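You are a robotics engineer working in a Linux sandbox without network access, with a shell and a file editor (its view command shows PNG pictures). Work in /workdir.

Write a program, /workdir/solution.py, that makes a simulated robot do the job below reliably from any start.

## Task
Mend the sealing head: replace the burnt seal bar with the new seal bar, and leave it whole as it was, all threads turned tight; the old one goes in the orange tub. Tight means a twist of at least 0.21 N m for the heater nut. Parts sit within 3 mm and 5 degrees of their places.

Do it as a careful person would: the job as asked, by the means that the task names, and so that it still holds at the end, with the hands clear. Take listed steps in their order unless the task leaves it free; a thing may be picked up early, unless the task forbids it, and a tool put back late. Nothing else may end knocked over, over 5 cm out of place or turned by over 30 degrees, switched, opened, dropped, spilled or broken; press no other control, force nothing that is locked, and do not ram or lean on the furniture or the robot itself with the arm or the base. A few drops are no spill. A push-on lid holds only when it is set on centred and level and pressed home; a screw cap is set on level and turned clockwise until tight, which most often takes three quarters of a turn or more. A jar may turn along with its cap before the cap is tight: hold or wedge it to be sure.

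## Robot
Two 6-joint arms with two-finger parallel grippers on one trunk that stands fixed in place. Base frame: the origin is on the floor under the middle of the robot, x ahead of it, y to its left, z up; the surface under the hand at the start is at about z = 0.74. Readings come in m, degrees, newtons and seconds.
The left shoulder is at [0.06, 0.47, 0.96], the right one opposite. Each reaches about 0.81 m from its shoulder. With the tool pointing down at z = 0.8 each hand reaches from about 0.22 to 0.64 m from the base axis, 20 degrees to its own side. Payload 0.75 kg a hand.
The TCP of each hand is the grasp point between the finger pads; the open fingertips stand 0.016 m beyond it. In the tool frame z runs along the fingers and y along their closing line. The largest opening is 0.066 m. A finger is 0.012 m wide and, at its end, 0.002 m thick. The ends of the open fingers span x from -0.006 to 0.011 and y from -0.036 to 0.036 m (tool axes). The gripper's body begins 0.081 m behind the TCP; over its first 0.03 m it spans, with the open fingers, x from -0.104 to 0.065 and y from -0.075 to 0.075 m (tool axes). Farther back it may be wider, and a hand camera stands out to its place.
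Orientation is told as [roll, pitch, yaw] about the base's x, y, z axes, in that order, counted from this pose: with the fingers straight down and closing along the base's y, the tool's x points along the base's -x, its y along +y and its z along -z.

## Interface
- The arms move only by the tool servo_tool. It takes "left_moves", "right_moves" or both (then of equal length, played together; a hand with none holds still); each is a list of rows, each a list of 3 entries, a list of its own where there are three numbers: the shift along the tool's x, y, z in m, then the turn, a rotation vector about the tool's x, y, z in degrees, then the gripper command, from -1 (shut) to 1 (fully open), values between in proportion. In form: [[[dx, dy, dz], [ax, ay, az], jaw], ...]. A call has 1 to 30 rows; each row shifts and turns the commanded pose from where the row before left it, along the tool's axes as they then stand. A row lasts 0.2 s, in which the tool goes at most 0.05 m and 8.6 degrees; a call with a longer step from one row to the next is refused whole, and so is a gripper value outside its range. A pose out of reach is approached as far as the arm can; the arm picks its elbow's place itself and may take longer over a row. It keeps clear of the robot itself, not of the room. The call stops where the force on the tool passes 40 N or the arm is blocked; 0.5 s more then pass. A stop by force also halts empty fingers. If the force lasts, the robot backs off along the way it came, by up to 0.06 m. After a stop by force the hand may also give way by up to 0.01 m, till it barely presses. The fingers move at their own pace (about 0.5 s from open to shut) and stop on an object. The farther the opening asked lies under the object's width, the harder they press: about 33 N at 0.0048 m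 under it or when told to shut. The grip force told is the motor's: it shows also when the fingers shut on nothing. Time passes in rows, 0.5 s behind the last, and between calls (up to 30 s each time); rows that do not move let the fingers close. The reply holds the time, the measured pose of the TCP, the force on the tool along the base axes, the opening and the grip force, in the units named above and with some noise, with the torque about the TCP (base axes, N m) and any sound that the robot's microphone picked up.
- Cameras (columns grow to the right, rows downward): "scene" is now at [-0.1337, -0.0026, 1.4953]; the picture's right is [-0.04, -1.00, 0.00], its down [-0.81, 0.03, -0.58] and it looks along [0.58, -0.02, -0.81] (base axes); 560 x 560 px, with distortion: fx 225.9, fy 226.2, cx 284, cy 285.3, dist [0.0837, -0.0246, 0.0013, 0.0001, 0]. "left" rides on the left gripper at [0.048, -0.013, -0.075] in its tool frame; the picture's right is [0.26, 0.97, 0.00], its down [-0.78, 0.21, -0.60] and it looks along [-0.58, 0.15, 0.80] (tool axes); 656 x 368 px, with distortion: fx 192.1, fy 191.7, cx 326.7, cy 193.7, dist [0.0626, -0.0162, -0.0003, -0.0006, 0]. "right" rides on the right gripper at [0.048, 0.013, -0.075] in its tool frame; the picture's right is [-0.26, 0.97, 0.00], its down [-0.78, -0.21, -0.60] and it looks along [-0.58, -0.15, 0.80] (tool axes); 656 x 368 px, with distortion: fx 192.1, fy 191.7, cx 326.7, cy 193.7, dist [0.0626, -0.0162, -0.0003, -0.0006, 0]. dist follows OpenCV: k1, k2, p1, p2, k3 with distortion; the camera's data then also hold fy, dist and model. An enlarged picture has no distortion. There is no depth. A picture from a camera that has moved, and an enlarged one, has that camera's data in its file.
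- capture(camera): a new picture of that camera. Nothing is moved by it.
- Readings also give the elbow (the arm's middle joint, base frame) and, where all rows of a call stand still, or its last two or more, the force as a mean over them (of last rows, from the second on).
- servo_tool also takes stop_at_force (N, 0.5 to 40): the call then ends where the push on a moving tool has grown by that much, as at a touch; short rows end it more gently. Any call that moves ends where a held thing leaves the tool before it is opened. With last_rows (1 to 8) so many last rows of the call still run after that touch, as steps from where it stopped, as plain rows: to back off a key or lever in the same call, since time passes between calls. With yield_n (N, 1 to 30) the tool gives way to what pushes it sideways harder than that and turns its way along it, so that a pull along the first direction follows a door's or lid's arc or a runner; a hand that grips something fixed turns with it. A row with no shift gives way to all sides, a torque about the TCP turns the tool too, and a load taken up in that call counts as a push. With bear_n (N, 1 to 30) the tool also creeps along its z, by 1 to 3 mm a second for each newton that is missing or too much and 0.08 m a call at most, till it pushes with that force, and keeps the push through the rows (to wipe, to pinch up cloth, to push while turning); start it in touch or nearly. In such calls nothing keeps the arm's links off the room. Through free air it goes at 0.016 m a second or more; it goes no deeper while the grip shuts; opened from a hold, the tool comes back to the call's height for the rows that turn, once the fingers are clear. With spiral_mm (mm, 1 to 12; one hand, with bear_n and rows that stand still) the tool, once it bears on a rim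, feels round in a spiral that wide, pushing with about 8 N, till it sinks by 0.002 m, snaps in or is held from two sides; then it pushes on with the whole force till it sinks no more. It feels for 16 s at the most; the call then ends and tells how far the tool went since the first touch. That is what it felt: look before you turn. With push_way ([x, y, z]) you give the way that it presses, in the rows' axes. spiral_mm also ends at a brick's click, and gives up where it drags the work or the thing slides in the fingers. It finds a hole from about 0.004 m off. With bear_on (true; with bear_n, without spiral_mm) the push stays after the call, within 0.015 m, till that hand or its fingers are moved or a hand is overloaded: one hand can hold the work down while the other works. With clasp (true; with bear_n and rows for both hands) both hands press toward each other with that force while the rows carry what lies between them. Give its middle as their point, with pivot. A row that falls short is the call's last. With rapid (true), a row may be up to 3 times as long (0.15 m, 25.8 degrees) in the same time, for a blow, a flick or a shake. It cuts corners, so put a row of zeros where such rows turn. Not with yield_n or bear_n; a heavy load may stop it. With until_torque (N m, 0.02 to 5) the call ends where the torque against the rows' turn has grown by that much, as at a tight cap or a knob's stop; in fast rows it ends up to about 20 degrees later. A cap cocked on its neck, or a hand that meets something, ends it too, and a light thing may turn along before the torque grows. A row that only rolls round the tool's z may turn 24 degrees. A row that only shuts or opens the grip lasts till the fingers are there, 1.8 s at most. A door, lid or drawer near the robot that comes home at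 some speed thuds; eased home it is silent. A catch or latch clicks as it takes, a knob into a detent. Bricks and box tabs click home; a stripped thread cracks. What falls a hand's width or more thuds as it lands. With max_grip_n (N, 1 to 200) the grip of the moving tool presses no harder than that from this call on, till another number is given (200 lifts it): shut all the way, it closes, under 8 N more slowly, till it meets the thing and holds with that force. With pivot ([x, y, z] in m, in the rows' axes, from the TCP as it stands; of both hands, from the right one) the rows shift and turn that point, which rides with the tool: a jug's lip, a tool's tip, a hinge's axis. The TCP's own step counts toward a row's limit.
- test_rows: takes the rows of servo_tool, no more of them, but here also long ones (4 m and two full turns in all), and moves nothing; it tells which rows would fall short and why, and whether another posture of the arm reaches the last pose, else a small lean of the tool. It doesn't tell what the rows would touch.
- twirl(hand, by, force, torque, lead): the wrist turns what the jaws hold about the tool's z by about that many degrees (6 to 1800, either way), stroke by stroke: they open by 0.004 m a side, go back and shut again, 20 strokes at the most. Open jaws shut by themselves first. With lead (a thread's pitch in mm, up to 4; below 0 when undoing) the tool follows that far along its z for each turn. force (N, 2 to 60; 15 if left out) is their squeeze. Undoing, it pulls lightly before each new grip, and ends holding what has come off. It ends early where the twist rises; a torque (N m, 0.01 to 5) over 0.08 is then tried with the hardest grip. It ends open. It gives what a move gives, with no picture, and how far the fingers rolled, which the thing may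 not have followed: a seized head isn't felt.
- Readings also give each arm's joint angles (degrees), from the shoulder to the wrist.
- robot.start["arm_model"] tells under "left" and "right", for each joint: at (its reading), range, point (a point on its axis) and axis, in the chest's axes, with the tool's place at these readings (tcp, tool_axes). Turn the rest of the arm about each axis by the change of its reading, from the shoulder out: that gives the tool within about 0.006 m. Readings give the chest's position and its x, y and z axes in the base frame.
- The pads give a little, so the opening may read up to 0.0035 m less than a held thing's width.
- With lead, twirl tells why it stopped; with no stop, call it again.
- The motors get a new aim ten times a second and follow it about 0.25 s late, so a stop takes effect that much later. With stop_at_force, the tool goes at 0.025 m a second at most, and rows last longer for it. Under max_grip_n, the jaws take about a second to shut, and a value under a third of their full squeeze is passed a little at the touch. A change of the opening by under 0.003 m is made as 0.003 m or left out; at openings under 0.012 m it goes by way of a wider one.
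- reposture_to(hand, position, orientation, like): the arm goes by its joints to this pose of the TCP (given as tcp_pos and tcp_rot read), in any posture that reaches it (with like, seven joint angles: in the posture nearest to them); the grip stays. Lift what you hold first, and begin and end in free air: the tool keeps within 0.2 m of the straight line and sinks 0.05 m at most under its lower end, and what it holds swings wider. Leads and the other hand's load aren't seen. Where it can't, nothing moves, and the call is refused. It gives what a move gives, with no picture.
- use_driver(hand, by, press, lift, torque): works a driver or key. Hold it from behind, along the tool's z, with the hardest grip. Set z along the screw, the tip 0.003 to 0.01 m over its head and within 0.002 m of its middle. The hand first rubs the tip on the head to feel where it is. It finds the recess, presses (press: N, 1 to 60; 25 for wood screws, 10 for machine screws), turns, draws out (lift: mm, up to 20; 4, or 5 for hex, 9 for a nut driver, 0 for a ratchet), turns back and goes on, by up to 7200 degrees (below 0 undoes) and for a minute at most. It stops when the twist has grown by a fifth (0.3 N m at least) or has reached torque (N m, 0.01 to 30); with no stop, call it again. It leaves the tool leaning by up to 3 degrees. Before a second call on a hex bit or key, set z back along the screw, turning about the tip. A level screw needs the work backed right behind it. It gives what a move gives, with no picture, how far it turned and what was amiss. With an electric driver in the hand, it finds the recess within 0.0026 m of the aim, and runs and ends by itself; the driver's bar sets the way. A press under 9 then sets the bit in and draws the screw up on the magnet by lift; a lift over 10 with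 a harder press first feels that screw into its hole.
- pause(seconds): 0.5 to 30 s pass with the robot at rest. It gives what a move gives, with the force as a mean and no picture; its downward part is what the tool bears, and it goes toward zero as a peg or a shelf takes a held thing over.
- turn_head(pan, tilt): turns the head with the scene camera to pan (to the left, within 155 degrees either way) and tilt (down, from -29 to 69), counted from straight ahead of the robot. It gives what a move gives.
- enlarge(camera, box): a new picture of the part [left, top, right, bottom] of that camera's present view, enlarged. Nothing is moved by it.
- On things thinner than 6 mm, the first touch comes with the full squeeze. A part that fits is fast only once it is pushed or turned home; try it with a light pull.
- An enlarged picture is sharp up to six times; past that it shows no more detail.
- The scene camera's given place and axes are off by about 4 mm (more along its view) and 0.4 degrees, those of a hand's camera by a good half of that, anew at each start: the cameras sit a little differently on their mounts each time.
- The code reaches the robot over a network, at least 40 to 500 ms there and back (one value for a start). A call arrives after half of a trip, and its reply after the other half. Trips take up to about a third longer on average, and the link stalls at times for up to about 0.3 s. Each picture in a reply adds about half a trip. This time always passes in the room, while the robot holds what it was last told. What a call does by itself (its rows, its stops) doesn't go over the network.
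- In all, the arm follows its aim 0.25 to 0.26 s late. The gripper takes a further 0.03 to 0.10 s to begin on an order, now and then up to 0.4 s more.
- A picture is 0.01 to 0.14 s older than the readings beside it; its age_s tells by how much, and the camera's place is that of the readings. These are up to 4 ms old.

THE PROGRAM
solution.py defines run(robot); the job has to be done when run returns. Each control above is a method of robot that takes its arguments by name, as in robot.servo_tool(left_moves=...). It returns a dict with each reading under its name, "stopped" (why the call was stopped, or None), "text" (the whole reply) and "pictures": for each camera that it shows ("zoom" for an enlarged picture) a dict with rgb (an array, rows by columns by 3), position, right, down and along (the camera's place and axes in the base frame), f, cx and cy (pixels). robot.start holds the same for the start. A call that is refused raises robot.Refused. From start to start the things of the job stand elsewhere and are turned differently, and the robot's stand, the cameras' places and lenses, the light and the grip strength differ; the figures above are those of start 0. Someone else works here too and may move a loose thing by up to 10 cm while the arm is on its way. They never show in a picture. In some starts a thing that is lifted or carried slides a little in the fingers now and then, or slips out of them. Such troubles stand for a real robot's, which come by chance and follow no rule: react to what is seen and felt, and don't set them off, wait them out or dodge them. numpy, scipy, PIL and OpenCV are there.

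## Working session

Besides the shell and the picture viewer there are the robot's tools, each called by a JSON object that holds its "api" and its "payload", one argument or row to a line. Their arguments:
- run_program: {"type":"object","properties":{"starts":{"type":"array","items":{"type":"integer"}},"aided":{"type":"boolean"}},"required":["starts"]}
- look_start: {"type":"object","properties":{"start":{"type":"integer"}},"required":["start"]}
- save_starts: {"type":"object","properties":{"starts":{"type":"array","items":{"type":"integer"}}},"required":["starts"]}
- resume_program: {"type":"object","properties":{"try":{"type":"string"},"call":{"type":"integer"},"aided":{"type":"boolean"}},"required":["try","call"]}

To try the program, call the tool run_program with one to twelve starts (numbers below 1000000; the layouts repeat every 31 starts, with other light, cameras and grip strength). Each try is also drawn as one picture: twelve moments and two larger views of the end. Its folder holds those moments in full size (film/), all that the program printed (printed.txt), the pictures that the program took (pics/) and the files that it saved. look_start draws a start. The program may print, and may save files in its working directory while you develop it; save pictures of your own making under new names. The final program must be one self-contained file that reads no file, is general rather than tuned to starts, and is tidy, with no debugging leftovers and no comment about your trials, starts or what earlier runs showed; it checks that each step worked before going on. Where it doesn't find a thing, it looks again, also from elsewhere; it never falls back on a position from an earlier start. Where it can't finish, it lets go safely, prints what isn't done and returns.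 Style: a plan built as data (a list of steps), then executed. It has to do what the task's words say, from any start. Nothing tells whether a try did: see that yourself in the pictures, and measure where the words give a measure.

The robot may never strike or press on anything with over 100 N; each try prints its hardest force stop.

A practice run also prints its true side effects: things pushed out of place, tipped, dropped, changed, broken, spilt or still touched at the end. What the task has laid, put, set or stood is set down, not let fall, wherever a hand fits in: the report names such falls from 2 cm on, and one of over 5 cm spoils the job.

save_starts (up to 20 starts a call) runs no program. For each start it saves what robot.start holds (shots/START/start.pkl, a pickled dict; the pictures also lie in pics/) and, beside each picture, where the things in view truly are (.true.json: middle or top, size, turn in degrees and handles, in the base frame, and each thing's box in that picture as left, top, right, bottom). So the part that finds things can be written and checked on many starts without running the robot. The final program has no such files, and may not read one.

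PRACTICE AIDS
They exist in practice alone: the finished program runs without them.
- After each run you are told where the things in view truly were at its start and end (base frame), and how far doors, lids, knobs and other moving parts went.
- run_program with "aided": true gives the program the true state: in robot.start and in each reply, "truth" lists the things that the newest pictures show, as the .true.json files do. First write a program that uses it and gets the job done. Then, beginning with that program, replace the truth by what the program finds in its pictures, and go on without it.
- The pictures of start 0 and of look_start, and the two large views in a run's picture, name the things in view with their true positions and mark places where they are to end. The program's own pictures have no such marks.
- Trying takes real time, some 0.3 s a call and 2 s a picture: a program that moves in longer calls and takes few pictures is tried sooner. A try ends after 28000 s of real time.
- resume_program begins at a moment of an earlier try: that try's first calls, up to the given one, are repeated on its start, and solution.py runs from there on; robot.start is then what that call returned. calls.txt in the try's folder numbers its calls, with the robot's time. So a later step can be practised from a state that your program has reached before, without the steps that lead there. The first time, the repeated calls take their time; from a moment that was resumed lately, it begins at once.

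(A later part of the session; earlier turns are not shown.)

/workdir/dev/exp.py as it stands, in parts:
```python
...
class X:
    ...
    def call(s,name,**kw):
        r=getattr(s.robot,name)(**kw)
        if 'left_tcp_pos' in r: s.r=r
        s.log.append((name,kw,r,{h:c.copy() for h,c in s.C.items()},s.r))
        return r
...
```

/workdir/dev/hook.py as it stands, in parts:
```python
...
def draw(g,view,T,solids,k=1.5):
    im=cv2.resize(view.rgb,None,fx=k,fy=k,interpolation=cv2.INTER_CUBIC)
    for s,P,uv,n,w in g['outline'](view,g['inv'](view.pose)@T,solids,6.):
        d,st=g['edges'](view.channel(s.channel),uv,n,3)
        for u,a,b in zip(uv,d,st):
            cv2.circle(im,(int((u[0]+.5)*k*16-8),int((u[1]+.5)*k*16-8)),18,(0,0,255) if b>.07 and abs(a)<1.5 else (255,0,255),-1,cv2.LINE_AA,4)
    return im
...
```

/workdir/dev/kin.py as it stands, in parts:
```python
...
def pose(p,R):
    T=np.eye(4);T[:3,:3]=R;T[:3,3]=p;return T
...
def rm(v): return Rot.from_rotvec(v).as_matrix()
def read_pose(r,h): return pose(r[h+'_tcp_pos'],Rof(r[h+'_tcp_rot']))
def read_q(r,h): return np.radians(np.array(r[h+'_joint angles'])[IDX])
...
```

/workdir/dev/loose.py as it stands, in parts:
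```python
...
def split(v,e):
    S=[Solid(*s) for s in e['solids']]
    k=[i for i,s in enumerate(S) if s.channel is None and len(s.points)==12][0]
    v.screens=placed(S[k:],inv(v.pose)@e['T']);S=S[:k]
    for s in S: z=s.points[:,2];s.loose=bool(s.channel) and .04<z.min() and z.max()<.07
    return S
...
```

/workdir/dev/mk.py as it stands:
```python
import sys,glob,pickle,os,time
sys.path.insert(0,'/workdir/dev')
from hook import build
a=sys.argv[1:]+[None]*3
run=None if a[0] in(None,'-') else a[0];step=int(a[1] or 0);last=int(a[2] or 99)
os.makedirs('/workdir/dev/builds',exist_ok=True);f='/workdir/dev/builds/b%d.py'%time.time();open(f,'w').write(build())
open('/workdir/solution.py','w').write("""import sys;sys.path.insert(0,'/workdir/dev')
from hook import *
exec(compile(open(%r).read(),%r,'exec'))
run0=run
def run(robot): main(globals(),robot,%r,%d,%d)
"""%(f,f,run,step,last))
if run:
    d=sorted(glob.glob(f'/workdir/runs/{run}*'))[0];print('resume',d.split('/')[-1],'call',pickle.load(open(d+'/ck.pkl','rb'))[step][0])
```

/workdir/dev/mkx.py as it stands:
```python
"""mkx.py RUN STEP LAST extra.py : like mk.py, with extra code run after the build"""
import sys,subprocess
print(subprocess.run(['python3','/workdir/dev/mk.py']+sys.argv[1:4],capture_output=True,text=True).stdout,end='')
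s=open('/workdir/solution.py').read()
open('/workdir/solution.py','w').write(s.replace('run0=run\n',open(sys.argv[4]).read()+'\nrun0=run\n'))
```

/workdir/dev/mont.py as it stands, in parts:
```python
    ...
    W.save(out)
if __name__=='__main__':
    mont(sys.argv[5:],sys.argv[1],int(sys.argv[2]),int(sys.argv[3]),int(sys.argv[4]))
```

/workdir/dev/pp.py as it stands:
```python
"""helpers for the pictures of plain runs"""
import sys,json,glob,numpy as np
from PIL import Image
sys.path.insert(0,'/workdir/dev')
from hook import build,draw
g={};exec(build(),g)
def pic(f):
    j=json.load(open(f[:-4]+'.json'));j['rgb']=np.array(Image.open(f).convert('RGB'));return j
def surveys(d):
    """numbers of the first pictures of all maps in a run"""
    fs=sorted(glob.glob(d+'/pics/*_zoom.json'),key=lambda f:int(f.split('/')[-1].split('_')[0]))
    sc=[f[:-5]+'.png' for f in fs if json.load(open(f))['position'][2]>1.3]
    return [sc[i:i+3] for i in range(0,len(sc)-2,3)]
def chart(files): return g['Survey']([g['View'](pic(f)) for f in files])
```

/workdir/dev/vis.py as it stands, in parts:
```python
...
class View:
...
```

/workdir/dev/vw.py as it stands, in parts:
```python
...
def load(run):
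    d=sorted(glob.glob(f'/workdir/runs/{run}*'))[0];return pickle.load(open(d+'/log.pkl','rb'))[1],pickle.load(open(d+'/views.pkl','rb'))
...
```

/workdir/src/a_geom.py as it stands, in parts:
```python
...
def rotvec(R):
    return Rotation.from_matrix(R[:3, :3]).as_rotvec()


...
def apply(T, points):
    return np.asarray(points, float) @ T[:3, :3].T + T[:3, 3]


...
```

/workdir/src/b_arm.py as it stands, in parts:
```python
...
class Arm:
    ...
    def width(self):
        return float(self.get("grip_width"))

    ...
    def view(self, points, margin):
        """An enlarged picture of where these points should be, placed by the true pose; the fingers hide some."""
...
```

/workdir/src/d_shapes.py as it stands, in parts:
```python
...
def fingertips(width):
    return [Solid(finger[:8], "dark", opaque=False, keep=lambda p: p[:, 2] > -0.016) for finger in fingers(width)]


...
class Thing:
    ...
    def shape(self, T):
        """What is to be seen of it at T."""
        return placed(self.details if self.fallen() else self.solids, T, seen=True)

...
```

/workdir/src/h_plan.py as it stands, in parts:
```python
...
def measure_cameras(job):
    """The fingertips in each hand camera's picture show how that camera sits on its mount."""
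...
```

{"api": "run_program", "payload": {
  "starts": [128,129,130,131,132,133,134,135,136,137],
  "aided": true
}}

```text
start 128: the program ran to its end; ended at 1038 s after 727 calls; force stops 0; side effects: none; picture: runs/050_start128/film.png
truly, at the start (base frame, m): head carrier middle [0.375, 0.039, 0.778], turned -114.0 degrees; new seal bar middle [0.289, 0.31, 0.758], turned 39.0 degrees; heater block middle [0.375, 0.039, 0.795], turned -114.0 degrees; heater nut middle [0.396, 0.088, 0.809], turned -114.0 degrees; heater nut middle [0.353, -0.011, 0.809], turned -114.0 degrees; burnt seal bar middle [0.375, 0.039, 0.772], turned -114.0 degrees; orange tub top [0.395, -0.239, 0.743], turned -87.0 degrees; orange tub middle [0.395, -0.239, 0.757], turned -87.0 degrees; repair kit board middle [0.411, 0.384, 0.744], turned -87.0 degrees; leaflet middle [0.68, 0.047, 0.873], turned -95.0 degrees
truly, at the end (base frame, m): head carrier middle [0.375, 0.038, 0.778], turned -113.0 degrees; new seal bar middle [0.376, 0.038, 0.772], turned -113.0 degrees; heater block middle [0.375, 0.038, 0.795], turned -113.0 degrees; heater nut middle [0.396, 0.088, 0.809], turned -132.0 degrees; heater nut middle [0.354, -0.012, 0.809], turned -99.0 degrees; burnt seal bar middle [0.398, -0.238, 0.754], turned -87.0 degrees; orange tub top [0.395, -0.239, 0.743], turned -87.0 degrees; repair kit board middle [0.411, 0.384, 0.744], turned -87.0 degrees; orange tub middle [0.395, -0.239, 0.757], turned -87.0 degrees
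The sealing head is mended. [21:727]
calls 727 real 2180

start 129: the program ran to its end; ended at 82 s after 61 calls; force stops 0; side effects: none; picture: runs/050_start129/film.png
truly, at the start (base frame, m): head carrier middle [0.333, -0.092, 0.778], turned -105.0 degrees; new seal bar middle [0.455, 0.197, 0.758], turned -35.0 degrees; heater block middle [0.333, -0.092, 0.795], turned -105.0 degrees; heater nut middle [0.347, -0.04, 0.809], turned -105.0 degrees; heater nut middle [0.319, -0.144, 0.809], turned -105.0 degrees; burnt seal bar middle [0.333, -0.092, 0.772], turned -105.0 degrees; orange tub top [0.341, -0.306, 0.743], turned -101.0 degrees; orange tub middle [0.341, -0.306, 0.757], turned -101.0 degrees; repair kit board middle [0.371, 0.329, 0.744], turned -86.0 degrees; leaflet middle [0.686, 0.056, 0.873], turned -90.0 degrees
truly, at the end (base frame, m): head carrier middle [0.333, -0.092, 0.778], turned -105.0 degrees; new seal bar middle [0.455, 0.197, 0.758], turned -35.0 degrees; heater block middle [0.333, -0.092, 0.795], turned -105.0 degrees; heater nut middle [0.347, -0.04, 0.809], turned -105.0 degrees; heater nut middle [0.319, -0.144, 0.809], turned -105.0 degrees; burnt seal bar middle [0.333, -0.092, 0.772], turned -105.0 degrees; orange tub top [0.341, -0.306, 0.743], turned -101.0 degrees; orange tub middle [0.341, -0.306, 0.757], turned -101.0 degrees; repair kit board middle [0.371, 0.329, 0.744], turned -86.0 degrees
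  trouble: the right fingertips do not show [0:6]
  trouble: the right fingertips do not show [0:11]
  trouble: the right fingertips do not show [0:16]
  trouble: the right fingertips do not show [0:21]
  trouble: the right fingertips do not show [0:26]
  trouble: the right fingertips do not show [0:31]
  trouble: the right fingertips do not show [0:36]
  trouble: the right fingertips do not show [0:41]
  trouble: the right fingertips do not show [0:46]
  trouble: the right fingertips do not show [0:51]
  trouble: the right fingertips do not show [0:56]
  trouble: the right fingertips do not show [0:61]
Not done: measure the hand cameras; clear the workplace; draw the head between the arms; undo the left nut; take off the left nut; undo the right nut; [0:61]
calls 61 real 211

start 130: the program ran to its end; ended at 984 s after 764 calls; force stops 0; side effects: none; picture: runs/050_start130/film.png
truly, at the start (base frame, m): head carrier middle [0.446, -0.087, 0.778], turned -100.0 degrees; new seal bar middle [0.31, 0.138, 0.756], turned -101.0 degrees; heater block middle [0.446, -0.087, 0.795], turned -100.0 degrees; heater nut middle [0.456, -0.034, 0.809], turned -100.0 degrees; heater nut middle [0.437, -0.14, 0.809], turned -100.0 degrees; burnt seal bar middle [0.446, -0.087, 0.772], turned -100.0 degrees; orange tub top [0.41, -0.324, 0.743], turned -66.0 degrees; orange tub middle [0.41, -0.324, 0.757], turned -66.0 degrees; repair kit board middle [0.396, 0.29, 0.744], turned -90.0 degrees; leaflet middle [0.722, 0.001, 0.873], turned -98.0 degrees
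truly, at the end (base frame, m): head carrier middle [0.447, -0.086, 0.778], turned -101.0 degrees; new seal bar middle [0.447, -0.085, 0.772], turned -101.0 degrees; heater block middle [0.447, -0.086, 0.795], turned -101.0 degrees; heater nut middle [0.457, -0.033, 0.809], turned -142.0 degrees; heater nut middle [0.437, -0.139, 0.809], turned -62.0 degrees; burnt seal bar middle [0.417, -0.323, 0.754], turned 114.0 degrees; orange tub top [0.41, -0.324, 0.743], turned -66.0 degrees; orange tub middle [0.41, -0.324, 0.757], turned -66.0 degrees; repair kit board middle [0.396, 0.29, 0.744], turned -90.0 degrees
  trouble: the new bar is not where it was [1:13]
  stop 142 stopped in row 5 (left hand): the held thing left the tool; the commanded pose is now the measured one [3:141]
  trouble: the left nut is not between the fingers [3:142]
The sealing head is mended. [21:764]
calls 764 real 2087

start 131: the program ran to its end; ended at 981 s after 713 calls; force stops 0; side effects: none; picture: runs/050_start131/film.png
truly, at the start (base frame, m): head carrier middle [0.389, -0.019, 0.778], turned -82.0 degrees; new seal bar middle [0.473, 0.206, 0.758], turned 62.0 degrees; heater block middle [0.389, -0.019, 0.795], turned -82.0 degrees; heater nut middle [0.381, 0.035, 0.809], turned -82.0 degrees; heater nut middle [0.396, -0.072, 0.809], turned -82.0 degrees; burnt seal bar middle [0.389, -0.019, 0.772], turned -82.0 degrees; orange tub top [0.447, -0.343, 0.743], turned -96.0 degrees; repair kit board middle [0.487, 0.299, 0.744], turned -86.0 degrees; orange tub middle [0.447, -0.343, 0.757], turned -96.0 degrees
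truly, at the end (base frame, m): head carrier middle [0.39, -0.018, 0.778], turned -83.0 degrees; new seal bar middle [0.39, -0.018, 0.772], turned 97.0 degrees; heater block middle [0.39, -0.018, 0.795], turned -83.0 degrees; heater nut middle [0.384, 0.035, 0.809], turned -149.0 degrees; heater nut middle [0.397, -0.072, 0.809], turned -63.0 degrees; burnt seal bar middle [0.452, -0.339, 0.754], turned -96.0 degrees; orange tub top [0.447, -0.343, 0.743], turned -96.0 degrees; orange tub middle [0.447, -0.343, 0.757], turned -96.0 degrees; repair kit board middle [0.487, 0.299, 0.744], turned -86.0 degrees
The sealing head is mended. [21:713]
calls 713 real 2093

start 132: the program ran to its end; ended at 1207 s after 783 calls; force stops 0; side effects: none; picture: runs/050_start132/film.png
truly, at the start (base frame, m): head carrier middle [0.351, -0.045, 0.778], turned -70.0 degrees; new seal bar middle [0.362, 0.273, 0.758], turned -49.0 degrees; heater block middle [0.351, -0.045, 0.795], turned -70.0 degrees; heater nut middle [0.332, 0.005, 0.809], turned -70.0 degrees; heater nut middle [0.37, -0.096, 0.809], turned -70.0 degrees; burnt seal bar middle [0.351, -0.045, 0.772], turned -70.0 degrees; orange tub top [0.42, -0.304, 0.743], turned -55.0 degrees; orange tub middle [0.42, -0.304, 0.757], turned -55.0 degrees; repair kit board middle [0.426, 0.268, 0.744], turned -85.0 degrees; leaflet middle [0.722, -0.029, 0.873], turned -88.0 degrees
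truly, at the end (base frame, m): head carrier middle [0.349, -0.045, 0.778], turned -69.0 degrees; new seal bar middle [0.348, -0.045, 0.772], turned -69.0 degrees; heater block middle [0.348, -0.045, 0.795], turned -69.0 degrees; heater nut middle [0.329, 0.006, 0.809], turned -125.0 degrees; heater nut middle [0.368, -0.095, 0.809], turned -64.0 degrees; burnt seal bar middle [0.428, -0.307, 0.754], turned 124.0 degrees; orange tub top [0.42, -0.304, 0.743], turned -55.0 degrees; orange tub middle [0.42, -0.304, 0.757], turned -55.0 degrees; repair kit board middle [0.426, 0.268, 0.744], turned -85.0 degrees
  trouble: the burnt bar is stuck in the head [8:266]
  trouble: the burnt bar is stuck in the head [8:281]
  trouble: the heater block is not where it was [10:359]
The sealing head is mended. [21:783]
calls 783 real 2344

start 133: the program ran to its end; ended at 1201 s after 808 calls; force stops 0; side effects: none; picture: runs/050_start133/film.png
truly, at the start (base frame, m): head carrier middle [0.411, -0.067, 0.778], turned -40.0 degrees; new seal bar middle [0.454, 0.125, 0.75], turned 24.0 degrees; heater block middle [0.411, -0.067, 0.795], turned -40.0 degrees; heater nut middle [0.37, -0.032, 0.809], turned -40.0 degrees; heater nut middle [0.452, -0.101, 0.809], turned -40.0 degrees; burnt seal bar middle [0.411, -0.067, 0.772], turned -40.0 degrees; orange tub top [0.347, -0.315, 0.743], turned -67.0 degrees; orange tub middle [0.347, -0.315, 0.757], turned -67.0 degrees; repair kit board middle [0.342, 0.311, 0.744], turned -88.0 degrees
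truly, at the end (base frame, m): head carrier middle [0.409, -0.065, 0.778], turned -41.0 degrees; new seal bar middle [0.409, -0.064, 0.772], turned -41.0 degrees; heater block middle [0.409, -0.066, 0.795], turned -41.0 degrees; heater nut middle [0.368, -0.029, 0.809], turned 48.0 degrees; heater nut middle [0.449, -0.101, 0.809], turned -72.0 degrees; burnt seal bar middle [0.344, -0.317, 0.754], turned -67.0 degrees; orange tub top [0.347, -0.315, 0.743], turned -67.0 degrees; orange tub middle [0.347, -0.315, 0.757], turned -67.0 degrees; repair kit board middle [0.342, 0.311, 0.744], turned -88.0 degrees; air filter middle [0.66, 0.41, 0.747], turned 96.0 degrees
  trouble: the new bar is not where it was [1:11]
  trouble: the right nut does not show in its place [5:255]
  trouble: the right nut does not show in its place [19:749]
The sealing head is mended. [21:808]
calls 808 real 2459

start 134: the program ran to its end; ended at 993 s after 775 calls; force stops 0; side effects: none; picture: runs/050_start134/film.png
truly, at the start (base frame, m): head carrier middle [0.483, 0.06, 0.778], turned -90.0 degrees; new seal bar middle [0.344, 0.374, 0.758], turned -130.0 degrees; heater block middle [0.483, 0.06, 0.795], turned -90.0 degrees; heater nut middle [0.483, 0.114, 0.809], turned -90.0 degrees; heater nut middle [0.483, 0.006, 0.809], turned -90.0 degrees; burnt seal bar middle [0.483, 0.06, 0.772], turned -90.0 degrees; orange tub top [0.483, -0.233, 0.743], turned -99.0 degrees; repair kit board middle [0.444, 0.384, 0.744], turned -95.0 degrees; orange tub middle [0.483, -0.233, 0.757], turned -99.0 degrees; leaflet middle [0.741, 0.085, 0.873], turned -93.0 degrees
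truly, at the end (base frame, m): head carrier middle [0.488, 0.063, 0.778], turned -90.0 degrees; new seal bar middle [0.487, 0.064, 0.772], turned 90.0 degrees; heater block middle [0.487, 0.063, 0.795], turned -89.0 degrees; heater nut middle [0.487, 0.117, 0.809], turned -128.0 degrees; heater nut middle [0.488, 0.009, 0.809], turned 22.0 degrees; burnt seal bar middle [0.483, -0.233, 0.754], turned -99.0 degrees; orange tub top [0.483, -0.233, 0.743], turned -99.0 degrees; repair kit board middle [0.444, 0.384, 0.744], turned -95.0 degrees; orange tub middle [0.483, -0.233, 0.757], turned -99.0 degrees
The sealing head is mended. [21:775]
calls 775 real 2225

start 135: the program ran to its end; ended at 1224 s after 756 calls; force stops 0; side effects: none; picture: runs/050_start135/film.png
truly, at the start (base frame, m): head carrier middle [0.516, 0.13, 0.778], turned -53.0 degrees; new seal bar middle [0.378, 0.197, 0.75], turned 60.0 degrees; heater block middle [0.516, 0.13, 0.795], turned -53.0 degrees; heater nut middle [0.483, 0.174, 0.809], turned -53.0 degrees; heater nut middle [0.548, 0.087, 0.809], turned -53.0 degrees; burnt seal bar middle [0.516, 0.13, 0.772], turned -53.0 degrees; orange tub top [0.454, -0.226, 0.743], turned -113.0 degrees; orange tub middle [0.454, -0.226, 0.757], turned -113.0 degrees; repair kit board middle [0.464, 0.391, 0.744], turned -93.0 degrees
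truly, at the end (base frame, m): head carrier middle [0.517, 0.128, 0.778], turned -53.0 degrees; new seal bar middle [0.518, 0.128, 0.772], turned 127.0 degrees; heater block middle [0.517, 0.128, 0.795], turned -53.0 degrees; heater nut middle [0.485, 0.171, 0.809], turned 163.0 degrees; heater nut middle [0.55, 0.085, 0.809], turned 45.0 degrees; burnt seal bar middle [0.454, -0.22, 0.754], turned -113.0 degrees; orange tub top [0.454, -0.226, 0.743], turned -113.0 degrees; repair kit board middle [0.464, 0.391, 0.744], turned -93.0 degrees; orange tub middle [0.454, -0.226, 0.757], turned -113.0 degrees
  trouble: the right nut is not where it was [12:373]
The sealing head is mended. [21:756]
calls 756 real 2430

start 136: the program ran to its end; ended at 1076 s after 735 calls; force stops 0; side effects: none; picture: runs/050_start136/film.png
truly, at the start (base frame, m): head carrier middle [0.465, 0.072, 0.778], turned -70.0 degrees; new seal bar middle [0.327, 0.228, 0.75], turned -39.0 degrees; heater block middle [0.465, 0.072, 0.795], turned -70.0 degrees; heater nut middle [0.447, 0.123, 0.809], turned -70.0 degrees; heater nut middle [0.484, 0.022, 0.809], turned -70.0 degrees; burnt seal bar middle [0.465, 0.072, 0.772], turned -70.0 degrees; orange tub top [0.473, -0.242, 0.743], turned -108.0 degrees; orange tub middle [0.473, -0.242, 0.757], turned -108.0 degrees; repair kit board middle [0.505, 0.334, 0.744], turned -90.0 degrees
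truly, at the end (base frame, m): head carrier middle [0.465, 0.073, 0.778], turned -70.0 degrees; new seal bar middle [0.465, 0.073, 0.772], turned -70.0 degrees; heater block middle [0.466, 0.072, 0.795], turned -70.0 degrees; heater nut middle [0.446, 0.123, 0.809], turned 51.0 degrees; heater nut middle [0.483, 0.022, 0.809], turned -102.0 degrees; burnt seal bar middle [0.473, -0.241, 0.754], turned -108.0 degrees; orange tub top [0.473, -0.242, 0.743], turned -108.0 degrees; repair kit board middle [0.505, 0.334, 0.744], turned -90.0 degrees; orange tub middle [0.473, -0.242, 0.757], turned -108.0 degrees
The sealing head is mended. [21:735]
calls 735 real 2249

start 137: the program ran to its end; ended at 941 s after 718 calls; force stops 0; side effects: none; picture: runs/050_start137/film.png
truly, at the start (base frame, m): head carrier middle [0.377, -0.019, 0.778], turned -96.0 degrees; new seal bar middle [0.478, 0.216, 0.758], turned 2.0 degrees; heater block middle [0.377, -0.019, 0.795], turned -96.0 degrees; heater nut middle [0.383, 0.035, 0.809], turned -96.0 degrees; heater nut middle [0.371, -0.072, 0.809], turned -96.0 degrees; burnt seal bar middle [0.377, -0.019, 0.772], turned -96.0 degrees; orange tub top [0.413, -0.316, 0.743], turned -94.0 degrees; orange tub middle [0.413, -0.316, 0.757], turned -94.0 degrees; repair kit board middle [0.438, 0.28, 0.744], turned -80.0 degrees
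truly, at the end (base frame, m): head carrier middle [0.376, -0.017, 0.778], turned -96.0 degrees; new seal bar middle [0.376, -0.017, 0.772], turned -96.0 degrees; heater block middle [0.375, -0.016, 0.795], turned -96.0 degrees; heater nut middle [0.381, 0.037, 0.809], turned 164.0 degrees; heater nut middle [0.37, -0.071, 0.809], turned -51.0 degrees; burnt seal bar middle [0.413, -0.315, 0.754], turned -94.0 degrees; orange tub top [0.413, -0.316, 0.743], turned -94.0 degrees; orange tub middle [0.413, -0.316, 0.757], turned -94.0 degrees; repair kit board middle [0.438, 0.28, 0.744], turned -80.0 degrees; heat sealer arm middle [0.375, 0.864, 0.947], turned to -0.0 degrees (shut 0.0, open 22.0)
truly, parts that move: heat sealer arm turns from 0 (shut) to 22 (open) degrees: -0 at the start, -0 to -0 on the way, -0 at the end
  trouble: the head is not yet within reach [2:21]
The sealing head is mended. [21:718]
calls 718 real 2062
```

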